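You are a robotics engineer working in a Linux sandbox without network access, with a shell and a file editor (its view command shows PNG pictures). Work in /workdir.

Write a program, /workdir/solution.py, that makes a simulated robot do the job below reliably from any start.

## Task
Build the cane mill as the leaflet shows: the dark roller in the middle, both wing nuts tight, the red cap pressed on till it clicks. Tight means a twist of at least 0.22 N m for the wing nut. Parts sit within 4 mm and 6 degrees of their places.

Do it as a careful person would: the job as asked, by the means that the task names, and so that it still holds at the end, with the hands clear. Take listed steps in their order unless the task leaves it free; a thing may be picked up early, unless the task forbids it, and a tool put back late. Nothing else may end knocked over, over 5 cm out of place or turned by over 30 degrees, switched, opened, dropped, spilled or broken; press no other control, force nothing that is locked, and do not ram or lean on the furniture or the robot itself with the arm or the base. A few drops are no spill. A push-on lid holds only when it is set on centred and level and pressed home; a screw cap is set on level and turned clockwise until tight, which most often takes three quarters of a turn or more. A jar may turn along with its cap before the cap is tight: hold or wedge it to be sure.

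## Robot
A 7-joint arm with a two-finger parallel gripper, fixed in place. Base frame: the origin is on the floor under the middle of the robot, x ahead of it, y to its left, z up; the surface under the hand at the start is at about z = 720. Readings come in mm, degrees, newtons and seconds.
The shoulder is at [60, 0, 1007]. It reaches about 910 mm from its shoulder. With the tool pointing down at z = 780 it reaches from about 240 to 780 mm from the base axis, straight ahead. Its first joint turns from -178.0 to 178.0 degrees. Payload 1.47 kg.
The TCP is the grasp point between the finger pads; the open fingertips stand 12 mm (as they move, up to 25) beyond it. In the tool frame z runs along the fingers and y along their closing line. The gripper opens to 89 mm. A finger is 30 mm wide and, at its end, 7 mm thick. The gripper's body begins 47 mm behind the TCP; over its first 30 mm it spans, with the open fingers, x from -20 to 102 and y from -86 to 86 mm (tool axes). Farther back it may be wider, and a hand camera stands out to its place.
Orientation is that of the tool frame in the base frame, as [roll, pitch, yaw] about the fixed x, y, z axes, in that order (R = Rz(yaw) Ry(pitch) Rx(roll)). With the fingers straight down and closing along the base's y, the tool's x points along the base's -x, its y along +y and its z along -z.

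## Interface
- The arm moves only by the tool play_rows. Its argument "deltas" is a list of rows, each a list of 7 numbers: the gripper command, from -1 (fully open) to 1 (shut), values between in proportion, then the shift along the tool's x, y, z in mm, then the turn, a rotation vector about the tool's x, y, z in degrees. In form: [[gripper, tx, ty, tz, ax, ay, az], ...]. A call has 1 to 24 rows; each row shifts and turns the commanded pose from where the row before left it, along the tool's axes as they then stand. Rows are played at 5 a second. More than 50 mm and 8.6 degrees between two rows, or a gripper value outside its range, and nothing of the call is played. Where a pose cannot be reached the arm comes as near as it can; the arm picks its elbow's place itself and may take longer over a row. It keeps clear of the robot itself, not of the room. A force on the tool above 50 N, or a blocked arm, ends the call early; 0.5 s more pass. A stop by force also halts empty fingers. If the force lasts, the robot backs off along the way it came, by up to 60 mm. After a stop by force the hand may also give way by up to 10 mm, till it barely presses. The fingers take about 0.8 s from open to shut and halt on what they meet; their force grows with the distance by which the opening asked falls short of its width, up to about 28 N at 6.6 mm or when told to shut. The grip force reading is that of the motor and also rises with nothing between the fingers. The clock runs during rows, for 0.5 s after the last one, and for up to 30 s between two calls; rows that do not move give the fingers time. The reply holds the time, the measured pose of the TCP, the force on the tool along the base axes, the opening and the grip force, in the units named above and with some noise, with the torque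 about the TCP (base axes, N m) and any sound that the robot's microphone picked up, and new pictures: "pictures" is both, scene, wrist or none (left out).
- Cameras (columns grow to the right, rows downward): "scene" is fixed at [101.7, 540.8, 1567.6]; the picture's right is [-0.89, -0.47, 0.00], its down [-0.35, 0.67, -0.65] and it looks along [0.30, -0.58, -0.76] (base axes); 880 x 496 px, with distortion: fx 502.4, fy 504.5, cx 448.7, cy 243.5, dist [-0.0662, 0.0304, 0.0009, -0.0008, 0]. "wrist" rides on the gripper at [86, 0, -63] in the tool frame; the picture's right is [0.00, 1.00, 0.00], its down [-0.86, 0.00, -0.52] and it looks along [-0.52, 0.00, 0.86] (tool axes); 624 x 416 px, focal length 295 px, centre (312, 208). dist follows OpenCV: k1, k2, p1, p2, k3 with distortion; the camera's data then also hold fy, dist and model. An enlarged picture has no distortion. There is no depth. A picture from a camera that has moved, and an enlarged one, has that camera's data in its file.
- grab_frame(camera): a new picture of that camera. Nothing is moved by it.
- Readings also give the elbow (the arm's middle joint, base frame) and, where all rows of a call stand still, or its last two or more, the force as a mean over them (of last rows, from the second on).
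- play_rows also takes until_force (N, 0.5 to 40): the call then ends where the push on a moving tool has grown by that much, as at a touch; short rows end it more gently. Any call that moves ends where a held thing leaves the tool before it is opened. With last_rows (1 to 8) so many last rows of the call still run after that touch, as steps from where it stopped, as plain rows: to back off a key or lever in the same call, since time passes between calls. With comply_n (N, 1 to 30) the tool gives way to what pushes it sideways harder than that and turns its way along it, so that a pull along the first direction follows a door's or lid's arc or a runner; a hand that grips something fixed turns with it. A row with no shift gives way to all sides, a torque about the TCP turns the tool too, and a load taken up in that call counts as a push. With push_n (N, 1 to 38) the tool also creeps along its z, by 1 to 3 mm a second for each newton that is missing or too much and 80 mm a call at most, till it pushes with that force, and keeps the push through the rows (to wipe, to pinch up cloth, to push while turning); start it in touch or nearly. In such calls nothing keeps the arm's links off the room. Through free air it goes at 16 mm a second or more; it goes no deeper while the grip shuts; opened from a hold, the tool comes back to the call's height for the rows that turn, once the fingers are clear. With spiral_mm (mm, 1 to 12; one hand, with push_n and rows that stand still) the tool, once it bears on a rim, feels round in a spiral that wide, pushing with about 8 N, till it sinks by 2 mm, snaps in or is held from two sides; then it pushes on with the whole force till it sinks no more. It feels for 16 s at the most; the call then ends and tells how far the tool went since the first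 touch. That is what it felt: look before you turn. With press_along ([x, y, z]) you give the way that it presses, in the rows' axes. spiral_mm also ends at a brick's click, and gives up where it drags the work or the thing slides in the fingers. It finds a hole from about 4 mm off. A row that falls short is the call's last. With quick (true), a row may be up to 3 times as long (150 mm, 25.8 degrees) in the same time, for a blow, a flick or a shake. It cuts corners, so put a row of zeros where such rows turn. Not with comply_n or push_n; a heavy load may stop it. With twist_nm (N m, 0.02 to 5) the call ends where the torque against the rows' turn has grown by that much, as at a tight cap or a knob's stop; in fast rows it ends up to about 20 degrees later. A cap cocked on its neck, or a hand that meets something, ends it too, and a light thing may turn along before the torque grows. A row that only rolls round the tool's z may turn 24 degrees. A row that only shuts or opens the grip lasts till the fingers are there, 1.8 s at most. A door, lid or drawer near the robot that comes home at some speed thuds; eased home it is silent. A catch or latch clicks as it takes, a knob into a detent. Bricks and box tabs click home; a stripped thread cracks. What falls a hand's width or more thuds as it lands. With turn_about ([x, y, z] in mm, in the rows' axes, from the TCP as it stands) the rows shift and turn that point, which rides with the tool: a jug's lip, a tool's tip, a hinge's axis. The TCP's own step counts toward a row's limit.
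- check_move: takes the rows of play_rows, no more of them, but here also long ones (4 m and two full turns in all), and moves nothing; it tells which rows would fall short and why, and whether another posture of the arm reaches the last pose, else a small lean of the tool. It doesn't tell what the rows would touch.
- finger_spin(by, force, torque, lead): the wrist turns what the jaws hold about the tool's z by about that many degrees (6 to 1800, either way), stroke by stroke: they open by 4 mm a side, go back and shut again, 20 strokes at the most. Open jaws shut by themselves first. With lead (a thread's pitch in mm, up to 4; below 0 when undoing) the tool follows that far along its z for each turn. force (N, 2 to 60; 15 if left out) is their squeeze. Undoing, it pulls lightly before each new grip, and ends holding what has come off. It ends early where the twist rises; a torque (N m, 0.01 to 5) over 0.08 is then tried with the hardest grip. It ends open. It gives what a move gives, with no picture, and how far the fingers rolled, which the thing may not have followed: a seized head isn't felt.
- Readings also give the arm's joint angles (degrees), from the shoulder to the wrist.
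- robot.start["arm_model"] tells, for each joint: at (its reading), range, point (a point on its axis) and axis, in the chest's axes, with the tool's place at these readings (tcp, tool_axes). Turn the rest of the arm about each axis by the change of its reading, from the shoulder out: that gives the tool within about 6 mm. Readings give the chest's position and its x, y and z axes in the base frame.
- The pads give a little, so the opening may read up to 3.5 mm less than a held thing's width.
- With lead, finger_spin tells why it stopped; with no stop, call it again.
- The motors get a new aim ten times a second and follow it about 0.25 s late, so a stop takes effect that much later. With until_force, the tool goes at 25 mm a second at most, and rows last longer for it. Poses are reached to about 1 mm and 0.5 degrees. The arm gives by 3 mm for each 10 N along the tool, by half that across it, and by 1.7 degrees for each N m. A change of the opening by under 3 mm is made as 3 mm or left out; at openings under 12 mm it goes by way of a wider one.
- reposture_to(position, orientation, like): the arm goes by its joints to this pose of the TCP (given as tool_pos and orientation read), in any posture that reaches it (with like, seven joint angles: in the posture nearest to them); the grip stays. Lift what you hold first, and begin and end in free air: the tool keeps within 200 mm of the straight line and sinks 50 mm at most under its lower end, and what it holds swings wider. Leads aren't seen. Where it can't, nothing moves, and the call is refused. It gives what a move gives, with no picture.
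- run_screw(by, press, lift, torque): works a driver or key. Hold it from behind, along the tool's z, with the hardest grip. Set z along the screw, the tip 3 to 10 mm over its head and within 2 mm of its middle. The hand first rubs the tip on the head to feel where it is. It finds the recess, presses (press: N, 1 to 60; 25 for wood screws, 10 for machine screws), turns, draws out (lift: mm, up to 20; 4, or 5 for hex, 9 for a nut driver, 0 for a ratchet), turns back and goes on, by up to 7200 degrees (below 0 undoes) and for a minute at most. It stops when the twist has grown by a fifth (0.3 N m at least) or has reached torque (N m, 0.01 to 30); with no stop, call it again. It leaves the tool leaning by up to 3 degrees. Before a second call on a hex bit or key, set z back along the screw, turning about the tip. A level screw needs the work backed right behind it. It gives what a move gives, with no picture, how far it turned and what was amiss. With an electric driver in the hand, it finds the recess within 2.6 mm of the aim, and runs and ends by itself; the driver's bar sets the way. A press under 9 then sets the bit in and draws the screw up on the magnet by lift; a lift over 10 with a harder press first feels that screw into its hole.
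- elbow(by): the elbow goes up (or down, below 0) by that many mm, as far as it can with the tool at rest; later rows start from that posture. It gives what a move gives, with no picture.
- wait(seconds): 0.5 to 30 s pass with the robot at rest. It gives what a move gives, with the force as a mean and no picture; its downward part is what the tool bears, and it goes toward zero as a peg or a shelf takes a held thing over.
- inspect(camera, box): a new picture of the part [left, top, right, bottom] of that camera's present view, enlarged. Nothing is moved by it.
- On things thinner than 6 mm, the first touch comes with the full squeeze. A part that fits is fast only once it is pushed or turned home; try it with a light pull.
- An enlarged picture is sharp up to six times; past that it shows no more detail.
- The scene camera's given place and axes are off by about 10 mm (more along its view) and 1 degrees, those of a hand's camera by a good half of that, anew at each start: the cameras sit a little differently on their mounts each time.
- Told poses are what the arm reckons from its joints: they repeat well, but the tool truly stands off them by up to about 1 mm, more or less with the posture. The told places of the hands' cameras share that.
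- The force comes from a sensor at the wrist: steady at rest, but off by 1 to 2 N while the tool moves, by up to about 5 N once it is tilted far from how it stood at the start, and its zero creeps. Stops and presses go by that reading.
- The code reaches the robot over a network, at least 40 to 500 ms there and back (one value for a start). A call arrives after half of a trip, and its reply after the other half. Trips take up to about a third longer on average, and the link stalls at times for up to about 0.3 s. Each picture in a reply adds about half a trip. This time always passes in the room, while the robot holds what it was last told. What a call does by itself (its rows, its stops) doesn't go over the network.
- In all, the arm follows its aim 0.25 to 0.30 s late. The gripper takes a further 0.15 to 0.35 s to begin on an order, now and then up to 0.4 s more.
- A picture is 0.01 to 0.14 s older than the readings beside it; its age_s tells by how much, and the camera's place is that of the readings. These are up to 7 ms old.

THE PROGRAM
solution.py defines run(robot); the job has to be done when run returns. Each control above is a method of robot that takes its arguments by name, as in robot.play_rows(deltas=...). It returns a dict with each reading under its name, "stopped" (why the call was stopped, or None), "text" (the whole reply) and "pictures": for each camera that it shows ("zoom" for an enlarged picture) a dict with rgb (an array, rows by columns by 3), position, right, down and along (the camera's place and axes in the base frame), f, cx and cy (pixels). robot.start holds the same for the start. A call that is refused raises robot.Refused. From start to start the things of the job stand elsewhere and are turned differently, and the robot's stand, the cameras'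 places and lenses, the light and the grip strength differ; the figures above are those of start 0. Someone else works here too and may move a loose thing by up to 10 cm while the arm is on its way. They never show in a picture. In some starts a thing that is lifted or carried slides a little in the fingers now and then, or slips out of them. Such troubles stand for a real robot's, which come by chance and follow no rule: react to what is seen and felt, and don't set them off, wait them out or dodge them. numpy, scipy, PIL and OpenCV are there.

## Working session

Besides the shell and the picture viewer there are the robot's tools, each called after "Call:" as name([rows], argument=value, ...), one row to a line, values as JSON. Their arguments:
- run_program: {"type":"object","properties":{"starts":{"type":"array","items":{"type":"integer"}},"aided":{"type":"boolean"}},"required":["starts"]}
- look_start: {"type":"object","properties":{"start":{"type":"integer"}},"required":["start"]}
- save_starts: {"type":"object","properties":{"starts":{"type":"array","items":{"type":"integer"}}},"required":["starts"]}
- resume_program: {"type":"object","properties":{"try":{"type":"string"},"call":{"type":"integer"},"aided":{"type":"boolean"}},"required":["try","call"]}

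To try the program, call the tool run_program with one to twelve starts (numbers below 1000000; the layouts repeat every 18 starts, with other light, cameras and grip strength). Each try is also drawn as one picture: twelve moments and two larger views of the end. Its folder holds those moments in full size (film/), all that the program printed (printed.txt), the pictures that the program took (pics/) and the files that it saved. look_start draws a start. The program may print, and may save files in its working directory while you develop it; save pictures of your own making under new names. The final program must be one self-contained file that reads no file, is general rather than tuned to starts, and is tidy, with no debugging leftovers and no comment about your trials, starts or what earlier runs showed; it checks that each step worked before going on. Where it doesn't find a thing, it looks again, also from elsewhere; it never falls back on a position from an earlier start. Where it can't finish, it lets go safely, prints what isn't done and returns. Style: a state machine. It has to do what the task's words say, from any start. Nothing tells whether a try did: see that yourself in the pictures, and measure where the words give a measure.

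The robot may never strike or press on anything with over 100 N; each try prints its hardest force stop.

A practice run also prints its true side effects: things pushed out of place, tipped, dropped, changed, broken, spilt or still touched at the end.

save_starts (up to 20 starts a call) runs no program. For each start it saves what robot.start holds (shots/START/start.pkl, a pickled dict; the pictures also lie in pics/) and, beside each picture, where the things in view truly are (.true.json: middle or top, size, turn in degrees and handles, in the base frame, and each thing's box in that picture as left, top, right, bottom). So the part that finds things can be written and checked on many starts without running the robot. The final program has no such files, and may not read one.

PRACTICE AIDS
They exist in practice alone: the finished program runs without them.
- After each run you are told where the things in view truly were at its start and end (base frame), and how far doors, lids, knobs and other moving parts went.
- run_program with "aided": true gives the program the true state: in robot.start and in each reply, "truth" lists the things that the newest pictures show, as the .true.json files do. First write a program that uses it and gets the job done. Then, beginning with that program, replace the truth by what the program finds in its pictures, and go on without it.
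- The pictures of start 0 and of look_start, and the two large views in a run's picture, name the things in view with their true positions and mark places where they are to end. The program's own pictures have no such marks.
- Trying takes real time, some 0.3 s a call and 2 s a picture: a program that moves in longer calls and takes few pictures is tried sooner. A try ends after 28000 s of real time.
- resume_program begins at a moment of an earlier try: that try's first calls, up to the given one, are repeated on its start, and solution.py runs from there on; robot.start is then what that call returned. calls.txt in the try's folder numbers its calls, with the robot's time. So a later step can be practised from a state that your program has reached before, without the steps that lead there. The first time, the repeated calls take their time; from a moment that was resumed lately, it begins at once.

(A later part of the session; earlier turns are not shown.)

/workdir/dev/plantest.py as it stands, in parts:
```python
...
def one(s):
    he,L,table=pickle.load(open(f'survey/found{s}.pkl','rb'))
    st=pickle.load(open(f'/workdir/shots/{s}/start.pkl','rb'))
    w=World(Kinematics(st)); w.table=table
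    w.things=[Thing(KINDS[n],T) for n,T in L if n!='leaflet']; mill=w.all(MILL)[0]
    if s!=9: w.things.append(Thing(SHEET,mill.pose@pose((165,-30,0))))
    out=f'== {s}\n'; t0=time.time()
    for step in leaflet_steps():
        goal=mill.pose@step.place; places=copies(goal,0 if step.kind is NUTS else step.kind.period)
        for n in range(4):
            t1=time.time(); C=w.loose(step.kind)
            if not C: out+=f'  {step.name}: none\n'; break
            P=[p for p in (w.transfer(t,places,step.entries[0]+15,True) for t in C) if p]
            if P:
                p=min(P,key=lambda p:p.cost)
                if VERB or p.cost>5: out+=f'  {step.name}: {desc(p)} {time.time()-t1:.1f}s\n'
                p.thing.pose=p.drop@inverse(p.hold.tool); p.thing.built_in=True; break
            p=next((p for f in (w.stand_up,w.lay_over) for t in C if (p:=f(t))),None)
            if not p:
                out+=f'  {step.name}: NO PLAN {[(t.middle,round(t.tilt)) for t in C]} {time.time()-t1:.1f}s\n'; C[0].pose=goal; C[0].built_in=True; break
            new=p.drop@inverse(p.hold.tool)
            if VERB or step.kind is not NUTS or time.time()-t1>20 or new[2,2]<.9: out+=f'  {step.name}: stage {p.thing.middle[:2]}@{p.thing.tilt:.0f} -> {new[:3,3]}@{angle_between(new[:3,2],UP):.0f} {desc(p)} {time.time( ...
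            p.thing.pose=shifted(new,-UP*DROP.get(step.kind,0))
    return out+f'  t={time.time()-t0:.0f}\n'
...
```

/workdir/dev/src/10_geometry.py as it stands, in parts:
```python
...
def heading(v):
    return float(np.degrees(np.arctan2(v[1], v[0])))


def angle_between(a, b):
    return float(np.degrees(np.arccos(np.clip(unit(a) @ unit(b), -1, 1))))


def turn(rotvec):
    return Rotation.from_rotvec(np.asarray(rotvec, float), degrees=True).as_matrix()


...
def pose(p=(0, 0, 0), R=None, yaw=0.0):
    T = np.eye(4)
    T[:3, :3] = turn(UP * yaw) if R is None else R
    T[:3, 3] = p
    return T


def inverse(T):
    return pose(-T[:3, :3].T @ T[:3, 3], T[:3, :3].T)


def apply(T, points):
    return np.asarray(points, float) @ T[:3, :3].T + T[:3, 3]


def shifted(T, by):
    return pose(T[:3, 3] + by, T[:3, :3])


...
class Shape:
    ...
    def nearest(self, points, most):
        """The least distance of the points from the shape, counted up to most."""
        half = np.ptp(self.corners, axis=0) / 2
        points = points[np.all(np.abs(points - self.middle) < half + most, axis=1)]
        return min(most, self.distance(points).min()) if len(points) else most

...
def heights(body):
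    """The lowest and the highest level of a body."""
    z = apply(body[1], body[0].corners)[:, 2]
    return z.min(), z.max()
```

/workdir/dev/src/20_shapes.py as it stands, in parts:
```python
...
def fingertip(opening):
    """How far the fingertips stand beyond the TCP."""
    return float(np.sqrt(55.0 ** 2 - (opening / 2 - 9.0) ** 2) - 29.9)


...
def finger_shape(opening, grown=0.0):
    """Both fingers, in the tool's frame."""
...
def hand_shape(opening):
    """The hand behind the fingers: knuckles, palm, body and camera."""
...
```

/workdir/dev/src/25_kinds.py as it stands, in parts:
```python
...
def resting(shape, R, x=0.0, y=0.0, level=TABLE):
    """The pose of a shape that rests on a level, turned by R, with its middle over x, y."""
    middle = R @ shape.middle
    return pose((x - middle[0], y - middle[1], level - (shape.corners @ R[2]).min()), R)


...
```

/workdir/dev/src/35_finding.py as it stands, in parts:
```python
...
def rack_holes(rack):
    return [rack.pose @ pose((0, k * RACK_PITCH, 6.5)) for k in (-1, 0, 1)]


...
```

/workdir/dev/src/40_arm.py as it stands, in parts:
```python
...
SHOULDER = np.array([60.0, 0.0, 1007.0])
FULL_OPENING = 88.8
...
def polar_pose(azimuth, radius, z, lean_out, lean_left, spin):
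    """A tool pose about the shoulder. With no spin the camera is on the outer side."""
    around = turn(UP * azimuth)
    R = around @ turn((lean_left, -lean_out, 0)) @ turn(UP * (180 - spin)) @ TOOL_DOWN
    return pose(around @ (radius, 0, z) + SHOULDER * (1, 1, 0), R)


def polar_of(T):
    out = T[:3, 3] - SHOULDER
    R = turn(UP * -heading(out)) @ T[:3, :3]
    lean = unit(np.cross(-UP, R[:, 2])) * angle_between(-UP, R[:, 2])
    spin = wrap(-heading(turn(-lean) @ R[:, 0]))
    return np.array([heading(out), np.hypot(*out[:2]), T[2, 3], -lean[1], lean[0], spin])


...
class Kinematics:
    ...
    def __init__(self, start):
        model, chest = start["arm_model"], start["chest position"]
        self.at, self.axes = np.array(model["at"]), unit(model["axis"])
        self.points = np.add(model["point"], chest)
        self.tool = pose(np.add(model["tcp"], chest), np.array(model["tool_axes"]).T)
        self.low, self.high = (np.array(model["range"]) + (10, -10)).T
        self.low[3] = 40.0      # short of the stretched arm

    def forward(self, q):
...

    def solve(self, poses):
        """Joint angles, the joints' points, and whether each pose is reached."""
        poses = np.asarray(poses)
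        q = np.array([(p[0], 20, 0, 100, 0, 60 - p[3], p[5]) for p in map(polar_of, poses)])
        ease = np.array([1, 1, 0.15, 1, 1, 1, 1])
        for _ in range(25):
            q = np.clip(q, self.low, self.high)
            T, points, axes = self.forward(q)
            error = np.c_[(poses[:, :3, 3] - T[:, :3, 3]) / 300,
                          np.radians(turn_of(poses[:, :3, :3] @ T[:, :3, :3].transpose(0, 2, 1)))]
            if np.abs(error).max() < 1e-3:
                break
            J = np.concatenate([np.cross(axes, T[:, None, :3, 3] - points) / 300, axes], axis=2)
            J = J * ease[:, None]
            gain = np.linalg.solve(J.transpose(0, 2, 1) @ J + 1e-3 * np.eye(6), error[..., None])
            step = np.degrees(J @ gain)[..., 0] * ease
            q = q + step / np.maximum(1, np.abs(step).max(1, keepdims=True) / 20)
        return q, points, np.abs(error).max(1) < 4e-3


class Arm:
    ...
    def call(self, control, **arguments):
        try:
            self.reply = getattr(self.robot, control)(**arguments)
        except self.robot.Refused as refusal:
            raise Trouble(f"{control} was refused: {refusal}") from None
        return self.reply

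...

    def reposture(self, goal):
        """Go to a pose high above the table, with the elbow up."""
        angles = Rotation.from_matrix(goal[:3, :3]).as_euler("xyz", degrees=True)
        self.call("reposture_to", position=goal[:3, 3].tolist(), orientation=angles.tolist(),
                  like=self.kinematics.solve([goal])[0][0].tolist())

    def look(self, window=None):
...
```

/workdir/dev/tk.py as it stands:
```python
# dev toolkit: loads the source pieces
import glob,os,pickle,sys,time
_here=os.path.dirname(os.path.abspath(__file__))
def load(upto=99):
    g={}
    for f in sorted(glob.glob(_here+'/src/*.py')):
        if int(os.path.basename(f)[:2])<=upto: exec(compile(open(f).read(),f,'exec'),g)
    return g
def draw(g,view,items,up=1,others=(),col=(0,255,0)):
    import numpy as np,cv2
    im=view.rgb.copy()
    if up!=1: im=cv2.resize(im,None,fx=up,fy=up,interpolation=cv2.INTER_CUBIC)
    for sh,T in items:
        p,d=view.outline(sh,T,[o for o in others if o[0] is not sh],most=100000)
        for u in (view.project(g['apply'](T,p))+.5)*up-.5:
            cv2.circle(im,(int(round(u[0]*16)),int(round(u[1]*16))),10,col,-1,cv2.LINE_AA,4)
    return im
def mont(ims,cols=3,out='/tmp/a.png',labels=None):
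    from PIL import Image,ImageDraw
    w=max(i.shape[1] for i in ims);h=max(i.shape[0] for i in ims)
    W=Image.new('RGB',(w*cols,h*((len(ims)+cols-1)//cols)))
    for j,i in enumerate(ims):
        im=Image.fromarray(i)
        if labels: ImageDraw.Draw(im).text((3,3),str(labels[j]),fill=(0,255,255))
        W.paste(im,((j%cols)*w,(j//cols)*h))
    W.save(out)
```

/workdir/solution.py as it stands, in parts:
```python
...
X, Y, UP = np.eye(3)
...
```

```bash
cd /workdir/dev; python - <<'E'
p='src/40_arm.py'; s=open(p).read()
s=s.replace('''        self.low[3] = 40.0      # short of the stretched arm
''','''        self.low[3], self.high[3] = 40.0, 160.0     # the elbow neither stretched nor folded
''')
s=s.replace('''    def solve(self, poses):
        """Joint angles, the joints' points, and whether each pose is reached."""
        poses = np.asarray(poses)
        q = np.array([(p[0], 20, 0, 100, 0, 60 - p[3], p[5]) for p in map(polar_of, poses)])
''','''    def solve(self, poses, near=None):
        """Joint angles, the joints' points, and whether each pose is reached."""
        poses = np.asarray(poses)
        q = np.array([(p[0], 20, 0, 100, 0, 60 - p[3], p[5]) if near is None else near
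                      for p in map(polar_of, poses)])
''')
s=s.replace('''    def reposture(self, goal):
        """Go to a pose high above the table, with the elbow up."""
        angles = Rotation.from_matrix(goal[:3, :3]).as_euler("xyz", degrees=True)
        self.call("reposture_to", position=goal[:3, 3].tolist(), orientation=angles.tolist(),
                  like=self.kinematics.solve([goal])[0][0].tolist())
''','''    def reposture(self, goal, joints=None):
        """Go by the joints to a pose high above the table, with the elbow up."""
        joints = self.kinematics.solve([goal])[0][0] if joints is None else joints
        angles = Rotation.from_matrix(goal[:3, :3]).as_euler("xyz", degrees=True)
        return self.call("reposture_to", position=goal[:3, 3].tolist(), orientation=angles.tolist(),
                         like=joints.tolist())["stopped"]
''')
open(p,'w').write(s)
E
cat > src/45_planning.py <<'E'
# --------------------------------------------------------------------------------------
# Planning: where the hand fits, and how to hold a part
# --------------------------------------------------------------------------------------

HOVER = 90.0            # the hand comes straight down on a part from this height
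STEEPEST = 61.0         # the most that the tool may lean


@dataclass(eq=False)
class Hold:
    """A way to hold a part: the tool's pose in the part's frame."""
    grip: Grip
    tool: np.ndarray
    cost: float
    straight: bool          # fit to build the part in with


@dataclass(eq=False)
class Way:
    """How the tool leaves a pose: straight up to a corner, and on to a pose over everything."""
    corner: np.ndarray
    top: np.ndarray
    joints: np.ndarray      # at the top


@dataclass(eq=False)
class Plan:
    """Take a thing with the tool at pick, and let go of it with the tool at drop."""
    thing: Thing
    hold: Hold
    pick: np.ndarray
    opening: float
    drop: np.ndarray
    cost: float


@functools.lru_cache(maxsize=None)
def holds(kind):
    found = []
    tilts = [0, 180] + [s * t for s in SIDES for t in (10, 20, 33, 45, 57, 70, 80, 90, 105, 123, 135, 150)]
    for rank, grip in enumerate(kind.grips):
        down = np.c_[np.cross(grip.across, -UP), grip.across, -UP]
        phases = range(0, kind.period or 1, 15 if grip.round else 180)
        for phase, tilt, bite, side in itertools.product(phases, tilts, grip.bites, (0, 5, -5, 9, -9)):
            if side == 0 or tilt % 90:
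                tool = (pose(grip.at, turn(UP * phase) @ down @ turn(Y * tilt))
                        @ pose((side, 0, bite - fingertip(grip.width))))
                cost = 2 * rank + 0.4 * (grip.bites[0] - bite) + 0.15 * abs(side)
                found.append(Hold(grip, tool, cost, rank == 0 and tilt == 0))
    return sorted(found, key=lambda hold: hold.cost)


def copies(T, period):
    """The poses that come to the same for a thing with this period."""
    return [T @ pose(yaw=yaw) for yaw in range(0, 360, period or 15)]


def lean(tool):
    return angle_between(tool[:3, 2], -UP)


class World:
    """The things on the table, and the room that they leave for the arm."""

    def __init__(self, kinematics):
        self.kinematics, self.things, self.table = kinematics, [], None

    def all(self, kind):
        return [t for t in self.things if t.kind is kind]

    def loose(self, kind=None):
        return [t for t in self.things if t.kind.grips and not t.built_in and kind in (None, t.kind)]

    def without(self, *things):
        return [t for t in self.things if t not in things]

    @staticmethod
    def clearance(body, things, most):
        return min([most] + [gap(body, t.body, most) for t in things])

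    def posture(self, tools, near=None):
        """Joint angles for poses that follow each other, with the wrist and forearm clear; or None."""
        near = self.kinematics.solve(tools[:1])[0][0] if near is None else near
        angles, joints, reached = self.kinematics.solve(tools, near)
        if not reached.all() or np.abs(np.diff(angles, axis=0)).max(initial=0) > 45:
            return None
        line = np.vstack([np.r_[np.linspace(j[3], j[5], 12), np.linspace(j[5], apply(tool, UP * -190), 5)]
                          for j, tool in zip(joints, tools)])
        if line[:, 2].min() < TABLE + 75 or any(
                t.kind.shape.nearest(apply(inverse(t.pose), line), 75) < 75 for t in self.things):
            return None
        return angles

    def way_up(self, tool, rise, things, load=None, near=None):
        """A way from a pose, straight up by rise at least; load is a body in the tool's frame."""
        bodies = [(finger_shape(40.0), pose()), (hand_shape(FULL_OPENING), pose())] + [load] * bool(load)
        ceiling = max([TABLE + 160] + [heights(t.body)[1] for t in things if t.kind is not SHEET]) + 65
        full = max(rise, ceiling - min(heights((shape, tool @ T))[0] for shape, T in bodies))
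        azimuth, radius, z, *attitude = polar_of(tool)
        radii = sorted({float(np.clip(radius, 300, 600)), 600, 540, 470, 400}, key=lambda r: abs(r - radius))
        for r, up in itertools.product(radii, (full, (full + rise) / 2, rise)):
            corner, top = shifted(tool, UP * up), polar_pose(azimuth, r, z + full, *attitude)
            angles = self.posture([tool, *between(tool, corner, 60), *between(corner, top, 60)], near)
            if angles is not None and all(self.clearance((shape, at @ T), things, 12) >= 12
                                          for at in between(corner, top, 20) for shape, T in bodies):
                return Way(corner, top, angles[-1])
        return None

    def crowding(self, tool, openings, part, things):
        """A cost for how tight it is for the hand round a part (a body); None if it does not fit."""
        fixed = [t for t in things if t.built_in or t.kind is MILL]
        loose = [t for t in things if t not in fixed]
        cost = 0.0
        for opening in openings:
            fingers, hand = (finger_shape(opening), tool), (hand_shape(opening), tool)
            if heights(fingers)[0] < TABLE + 1.2 or heights(hand)[0] < TABLE + 6:
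                return None
            for body, near, least, ample in ((fingers, fixed, 0.8, 4), (fingers, loose, 1.5, 8),
                                             (hand, things, 4, 20)):
                room = self.clearance(body, near, ample)
                if room < least:
                    return None
                cost += 2 * (1 - room / ample) ** 2
        hand, fingers = (hand_shape(max(openings)), tool), (finger_shape(max(openings)), tool)
        if gap(hand, part, 4) < 4 or gap(fingers, part, 1) < 1 or gap(hand, (ROBOT_COLUMN, pose()), 30) < 30:
            return None
        return cost

    def best_pose(self, kind, hold, places, things, plays, rise, budget):
        """The cheapest (cost, tool, opening) for a hold on a part at one of the places, or None."""
        tools = np.array(places) @ hold.tool
        leans = np.degrees(np.arccos(np.clip(-tools[:, 2, 2], -1, 1)))
        usable = np.flatnonzero((leans < STEEPEST) & (0.06 * leans < budget))
        if not len(usable):
            return None
        angles, _, reached = self.kinematics.solve(tools[usable])
        costs = {k: 0.06 * leans[k] + (q[6] / 150) ** 4 + 2 * (abs(q[5]) < 12)
                 for k, q in zip(usable[reached], angles[reached])}
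        best, load = None, (kind.shape, inverse(hold.tool))
        for k in sorted(costs, key=costs.get):
            for rank, play in enumerate(plays):
                openings = hold.grip.width, min(hold.grip.width + 2 * play, FULL_OPENING)
                if costs[k] + rank >= budget:
                    break
                tight = self.crowding(tools[k], openings, (kind.shape, places[k]), things)
                if tight is not None and costs[k] + rank + tight < budget:
                    if not self.way_up(tools[k], rise, things, load):
                        break
                    best = costs[k] + rank + tight, tools[k], openings[1]
                    budget = best[0] - 0.1
        return best

    def transfer(self, thing, places, rise=HOVER, straight=False, budget=30.0):
        """The cheapest plan that takes a thing to one of the places, or None."""
        kind, others, best = thing.kind, self.without(thing), None
        sources = copies(thing.pose, kind.period)
        turning = 0.06 * abs(thing.tilt - angle_between(places[0][:3, 2], UP))
        for hold in holds(kind):
            if hold.cost + turning >= budget:
                break
            if straight and not hold.straight or not any(lean(T @ hold.tool) < STEEPEST for T in places):
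                continue
            pick = self.best_pose(kind, hold, sources, others, (8, 4), HOVER, budget - hold.cost)
            drop = pick and self.best_pose(kind, hold, places, others, (3,), rise, budget - hold.cost - pick[0])
            if drop:
                best = Plan(thing, hold, pick[1], pick[2], drop[1], hold.cost + pick[0] + drop[0])
                budget = best.cost - 0.2
        return best

    def free_spots(self, thing, most=4):
        """Places on the table with much room round them, well within reach."""
        spots = np.array([polar_pose(azimuth, radius, TABLE, 0, 0, 0)[:3, 3]
                          for azimuth in range(-66, 67, 3) for radius in range(350, 620, 20)])
        inside = np.array([cv2.pointPolygonTest(np.float32(self.table), tuple(s[:2]), True) for s in spots])
        room = np.min([cKDTree(apply(t.pose, t.kind.shape.samples)[:, :2]).query(spots[:, :2])[0]
                       for t in self.without(thing)], axis=0)
        score = np.minimum(np.minimum(room, inside), 140) - 0.02 * np.linalg.norm(spots - thing.middle, axis=1)
        score[np.minimum(room, inside - 20) < thing.kind.shape.radius / 2 + 25] = -np.inf
        chosen = []
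        while len(chosen) < most and np.isfinite(score.max()):
            chosen.append(spots[score.argmax()])
            score[np.linalg.norm(spots - chosen[-1], axis=1) < 100] = -np.inf
        return chosen

    def stand_up(self, thing):
        """A plan that sets a thing upright where it is easy to take: in the rack, or on a free spot."""
        shape, racks = thing.kind.shape, self.all(STAND) * (thing.kind in (KINGS, PALES))
        holes = [T for rack in racks for T in rack_holes(rack)
                 if self.clearance((shape, T), self.without(thing, rack), 10) >= 10]
        spots = [[resting(shape, np.eye(3), *spot[:2])] for spot in self.free_spots(thing)]
        for group in filter(None, [holes, *spots]):
            plan = self.transfer(thing, [P for T in group for P in copies(T, 0)])
            if plan:
                return plan
        return None

    def lay_over(self, thing):
        """A plan that lays a thing on its side on a free spot, in such a way that it can be stood up."""
        for spot, aside in itertools.product(self.free_spots(thing), (0, 60, -60, 110, -110)):
            R = turn(UP * (heading(spot - SHOULDER) - 90 + aside)) @ turn(X * 90)
            lying, now = resting(thing.kind.shape, R, *spot[:2]), thing.pose
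            thing.pose = lying
            onward = self.transfer(thing, copies(resting(thing.kind.shape, np.eye(3), *spot[:2]), 0))
            thing.pose = now
            plan = onward and self.transfer(thing, copies(lying, thing.kind.period))
            if plan:
                return plan
        return None


E
sed -i 's/shifted(new,-UP\*DROP.get(step.kind,0))/new/' plantest.py
export OMP_NUM_THREADS=1 OPENBLAS_NUM_THREADS=1; timeout 570 python plantest.py 0 1 2 3 4 5 6 7 8 9 10 11 12 13 14 15 16 17
```

```text
== 0
  right pillar: stage [ 554. -522.]@0 -> [ 572. -332.  720.]@0 g0 hc0.0 c1.2 lean 10/10 spin 4/-3 0.9s
  left wing nut: stage [318. -24.]@90 -> [432. 227. 729.]@90 g1 hc3.5 c5.4 lean 15/15 spin -1/-61 13.6s
  right wing nut: stage [709. 199.]@90 -> [437. 257. 729.]@90 g1 hc2.0 c2.4 lean 0/0 spin 20/119 7.1s
  t=39
== 1
  middle roller: stage [748. 128.]@1 -> [579. 230. 726.]@0 g0 hc0.0 c1.3 lean 11/10 spin 39/-1 2.9s
  right upper bush: stage [325. -11.]@0 -> [392. 332. 720.]@0 g0 hc0.0 c2.4 lean 20/20 spin -2/0 1.5s
  left wing nut: stage [480. 206.]@90 -> [398. 207. 729.]@90 g1 hc2.0 c2.0 lean 0/0 spin -16/-61 10.0s
  right wing nut: stage [328. -94.]@90 -> [381. 130. 729.]@90 g1 hc2.8 c4.0 lean 10/10 spin 5/-68 7.5s
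  right gear: stage [ 587. -634.]@0 -> [ 502. -428.  749.]@90 g1 hc3.3 c9.1 lean 57/33 spin 34/119 51.6s
  right gear: stage [ 491. -431.]@90 -> [ 491. -431.  720.]@0 g1 hc4.1 c10.3 lean 57/33 spin -61/60 4.0s
  t=92
== 2
  right roller: stage [753. 498.]@90 -> [470. 446. 744.]@90 g1 hc2.0 c8.2 lean 45/45 spin 23/121 60.9s
  right roller: stage [484. 381.]@90 -> [650. 370. 726.]@0 g0 hc0.8 c6.6 lean 33/57 spin -66/-162 1.3s
  right roller: stage [650. 370.]@0 -> [650. 370. 726.]@0 g0 hc0.0 c1.2 lean 10/10 spin 18/3 2.6s
  right roller: stage [650. 370.]@0 -> [650. 370. 726.]@0 g0 hc0.0 c1.2 lean 10/10 spin 3/3 2.5s
  head beam: stage [683. -24.]@0 -> [484. 381. 720.]@0 g1 hc2.0 c2.9 lean 0/0 spin -118/-2 1.0s
  right upper bush: stage [601. 587.]@0 -> [444. 474. 720.]@0 g0 hc0.0 c2.4 lean 20/20 spin 3/21 0.9s
  left wing nut: stage [341.  23.]@90 -> [433. 336. 729.]@90 g1 hc3.5 c5.4 lean 15/15 spin 20/0 14.8s
  right wing nut: stage [373. 114.]@90 -> [433. 336. 729.]@90 g1 hc2.0 c2.0 lean 0/0 spin 20/0 8.7s
  t=106
== 3
  strainer: stage [361. -99.]@1 -> [372. 429. 720.]@0 g0 hc0.0 c1.8 lean 10/10 spin 58/-6 0.5s
  right pillar: stage [ 655. -466.]@0 -> [368. 381. 720.]@0 g0 hc0.8 c2.0 lean 10/10 spin -7/6 3.5s
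  right upper bush: stage [344. 142.]@0 -> [ 368. -381.  720.]@0 g0 hc0.0 c1.2 lean 10/10 spin -3/-6 0.4s
  left wing nut: stage [439. 263.]@90 -> [392. 283. 729.]@90 g1 hc2.0 c2.1 lean 0/0 spin -71/-61 10.4s
  right wing nut: stage [ 425. -112.]@90 -> [ 380. -379.  729.]@90 g1 hc2.0 c3.7 lean 0/0 spin 159/119 9.8s
  crank: stage [ 282. -137.]@0 -> [ 331. -349.  720.]@0 g0 hc1.3 c2.6 lean 10/10 spin 38/-7 1.6s
  t=38
== 4
  strainer: stage [346.  -1.]@0 -> [ 441. -424.  720.]@0 g0 hc0.0 c2.4 lean 20/20 spin -73/-3 0.6s
  left wing nut: NO PLAN [(array([308.,  76., 729.]), 90)] 59.5s
  right wing nut: none
  t=73
== 5
  right roller: stage [659. 436.]@0 -> [587. 267. 726.]@0 g0 hc0.0 c2.4 lean 20/20 spin 25/0 3.7s
  left upper bush: stage [335. -46.]@0 -> [378. 318. 720.]@0 g0 hc0.0 c1.2 lean 10/10 spin 5/0 0.5s
  right upper bush: stage [315. 107.]@0 -> [378. 318. 720.]@0 g0 hc0.0 c1.2 lean 10/10 spin 7/0 0.4s
  left wing nut: stage [395. 158.]@90 -> [374. 241. 729.]@90 g1 hc2.0 c2.0 lean 0/0 spin -13/-61 11.8s
  right wing nut: stage [ 290. -160.]@90 -> [374. 241. 729.]@90 g1 hc4.1 c6.6 lean 20/20 spin -60/119 6.2s
  t=33
== 6
  strainer: stage [318. -87.]@0 -> [395. 461. 720.]@0 g0 hc0.0 c3.1 lean 20/20 spin 56/-6 0.9s
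  right roller: stage [597. 477.]@0 -> [522. 280. 726.]@0 g0 hc0.0 c1.2 lean 10/10 spin 21/1 0.6s
  left upper bush: stage [266.  17.]@0 -> [ 477. -417.  720.]@0 g0 hc0.0 c4.1 lean 33/33 spin -53/44 2.3s
  right upper bush: stage [350.  73.]@0 -> [ 477. -417.  720.]@0 g0 hc0.0 c1.2 lean 10/10 spin -16/0 0.4s
  right wing nut: stage [351.  -3.]@90 -> [340. 236. 729.]@90 g1 hc4.1 c9.0 lean 33/33 spin -92/-69 8.0s
  red cap: stage [ 639. -417.]@0 -> [ 534. -384.  720.]@0 g0 hc0.8 c2.0 lean 10/10 spin -7/6 13.5s
  t=35
== 7
  strainer: stage [314.  19.]@0 -> [ 360. -461.  720.]@0 g1 hc2.0 c4.4 lean 20/20 spin 14/3 1.9s
  right roller: stage [696. 285.]@0 -> [562. 324. 726.]@0 g0 hc0.0 c1.2 lean 10/10 spin 30/3 2.6s
  head beam: stage [ 266. -231.]@0 -> [ 381. -396.  720.]@0 g1 hc2.0 c2.0 lean 0/0 spin 56/-4 1.5s
  left wing nut: stage [304. 159.]@89 -> [362. 286. 729.]@90 g1 hc4.1 c8.2 lean 34/33 spin -70/-61 16.4s
  right wing nut: NO PLAN [(array([644., 109., 729.]), 90)] 39.3s
  t=77
== 8
  strainer: stage [317.  99.]@0 -> [ 394. -412.  720.]@0 g0 hc0.0 c2.4 lean 20/20 spin -73/-6 0.6s
  left upper bush: stage [600. 563.]@3 -> [328. 526. 720.]@0 g0 hc0.0 c2.5 lean 21/20 spin 43/-27 1.6s
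  right upper bush: stage [699. 357.]@0 -> [343. 350. 720.]@0 g0 hc0.0 c1.2 lean 10/10 spin -1/-9 0.4s
  left wing nut: stage [617. 290.]@90 -> [355. 348. 729.]@90 g1 hc2.0 c2.5 lean 0/0 spin -126/61 11.6s
  right wing nut: stage [233. 176.]@90 -> [343. 332. 729.]@90 g1 hc4.1 c8.1 lean 33/33 spin 17/60 8.7s
  crank: stage [386.  18.]@0 -> [ 316. -217.  720.]@0 g1 hc2.0 c4.7 lean 10/10 spin 66/48 9.1s
  red cap: NO PLAN [(array([279., -71., 725.]), 3)] 20.2s
  t=62
== 9
  strainer: none
  middle roller: stage [642. 138.]@60 -> [526. 422. 726.]@0 g0 hc0.8 c4.4 lean 3/57 spin 9/-2 1.6s
  right upper bush: stage [761. 370.]@0 -> [348. 396. 720.]@0 g0 hc0.0 c2.5 lean 20/20 spin -2/-36 1.0s
  left wing nut: stage [308. 134.]@90 -> [348. 379. 729.]@90 g1 hc2.8 c4.7 lean 10/10 spin 24/-119 6.6s
  right wing nut: none
  red cap: NO PLAN [(array([ 216., -218.,  726.]), 0)] 19.4s
  t=38
== 10
  strainer: stage [303. -13.]@0 -> [327. 411. 720.]@0 g0 hc0.0 c4.8 lean 33/33 spin 59/41 1.7s
  right pillar: stage [ 305. -114.]@0 -> [338. 428. 720.]@0 g0 hc0.0 c1.2 lean 10/10 spin 2/-3 0.4s
  right upper bush: stage [312. 110.]@0 -> [336. 276. 720.]@0 g0 hc0.0 c1.2 lean 10/10 spin -7/0 0.4s
  left wing nut: stage [592. -60.]@90 -> [ 340. -236.  729.]@90 g1 hc2.8 c3.9 lean 0/0 spin 87/69 5.2s
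  right wing nut: none
  t=22
== 11
  right roller: none
  right pillar: stage [ 677. -428.]@0 -> [469. 133. 720.]@0 g0 hc0.0 c1.2 lean 10/10 spin 7/3 0.3s
  right upper bush: stage [792. 204.]@0 -> [469. 133. 720.]@0 g0 hc0.8 c2.0 lean 10/10 spin 1/-27 1.7s
  left wing nut: stage [ 407. -293.]@90 -> [471. 145. 729.]@90 g1 hc2.0 c2.0 lean 0/0 spin 32/-61 8.1s
  right wing nut: stage [388.  -6.]@90 -> [471. 145. 729.]@90 g1 hc2.0 c2.4 lean 0/0 spin 45/119 4.9s
  right gear: NO PLAN [(array([ 806., -368.,  731.]), 0)] 188.9s
  crank: stage [ 687. -340.]@0 -> [ 448. -431.  720.]@0 g1 hc2.0 c3.4 lean 10/10 spin 70/-6 5.8s
  t=222
== 12
  left wing nut: stage [374. 113.]@90 -> [423. 308. 729.]@90 g1 hc2.0 c2.0 lean 0/0 spin -15/-61 9.5s
  right wing nut: none
  right gear: stage [ 651. -399.]@0 -> [ 554. -359.  720.]@0 g1 hc2.0 c2.0 lean 0/0 spin -37/-6 24.0s
  crank: stage [348. -96.]@0 -> [ 377. -234.  720.]@0 g1 hc2.0 c3.2 lean 10/10 spin 85/-3 3.7s
  t=60
== 13
  right roller: stage [664. 434.]@2 -> [563. 273. 726.]@0 g0 hc0.0 c1.3 lean 12/10 spin -11/-2 0.4s
  left upper bush: stage [290. -50.]@3 -> [372. 429. 720.]@0 g0 hc0.0 c2.5 lean 22/20 spin 47/-6 1.0s
  right upper bush: stage [310.  89.]@2 -> [372. 429. 720.]@0 g0 hc0.0 c1.3 lean 11/10 spin 20/-6 0.4s
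  right wing nut: stage [360.  -9.]@87 -> [374. 241. 729.]@90 g1 hc3.5 c5.5 lean 18/15 spin 73/-61 13.9s
  t=26
== 14
  right upper bush: stage [790. 214.]@0 -> [388. 364. 720.]@0 g0 hc0.0 c2.7 lean 20/20 spin 46/33 1.7s
  right wing nut: stage [444.  86.]@90 -> [390. 253. 729.]@90 g1 hc4.1 c9.0 lean 33/33 spin -129/119 5.9s
  red cap: NO PLAN [(array([272.,  28., 726.]), 0)] 19.8s
  t=42
== 15
  strainer: stage [ 306. -169.]@0 -> [424. 140. 720.]@0 g0 hc0.0 c1.2 lean 10/10 spin 67/6 0.3s
  middle lower bush: stage [276. -64.]@0 -> [424. 140. 720.]@0 g0 hc0.0 c2.4 lean 20/20 spin -16/6 1.2s
  left lower bush: stage [323.  64.]@0 -> [405. 133. 720.]@0 g0 hc0.0 c1.2 lean 10/10 spin -1/6 0.6s
  right lower bush: stage [229. 221.]@0 -> [405. 133. 720.]@0 g0 hc0.0 c1.2 lean 10/10 spin 7/6 0.5s
  right roller: stage [729. 166.]@90 -> [476. 270. 744.]@90 g1 hc2.0 c3.4 lean 0/0 spin -163/0 40.2s
  right roller: stage [421. 234.]@90 -> [605.  97. 726.]@0 g1 hc4.0 c10.0 lean 36/57 spin -4/-154 10.1s
  middle upper bush: stage [277. 149.]@0 -> [354. 191. 720.]@0 g0 hc0.0 c2.4 lean 20/20 spin 5/3 1.7s
  left upper bush: none
  right upper bush: none
  right wing nut: stage [ 227. -167.]@90 -> [373. 147. 729.]@90 g1 hc4.1 c8.1 lean 33/33 spin 59/111 9.7s
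  red cap: NO PLAN [(array([ 377., -105.,  726.]), 0)] 24.0s
  t=93
```

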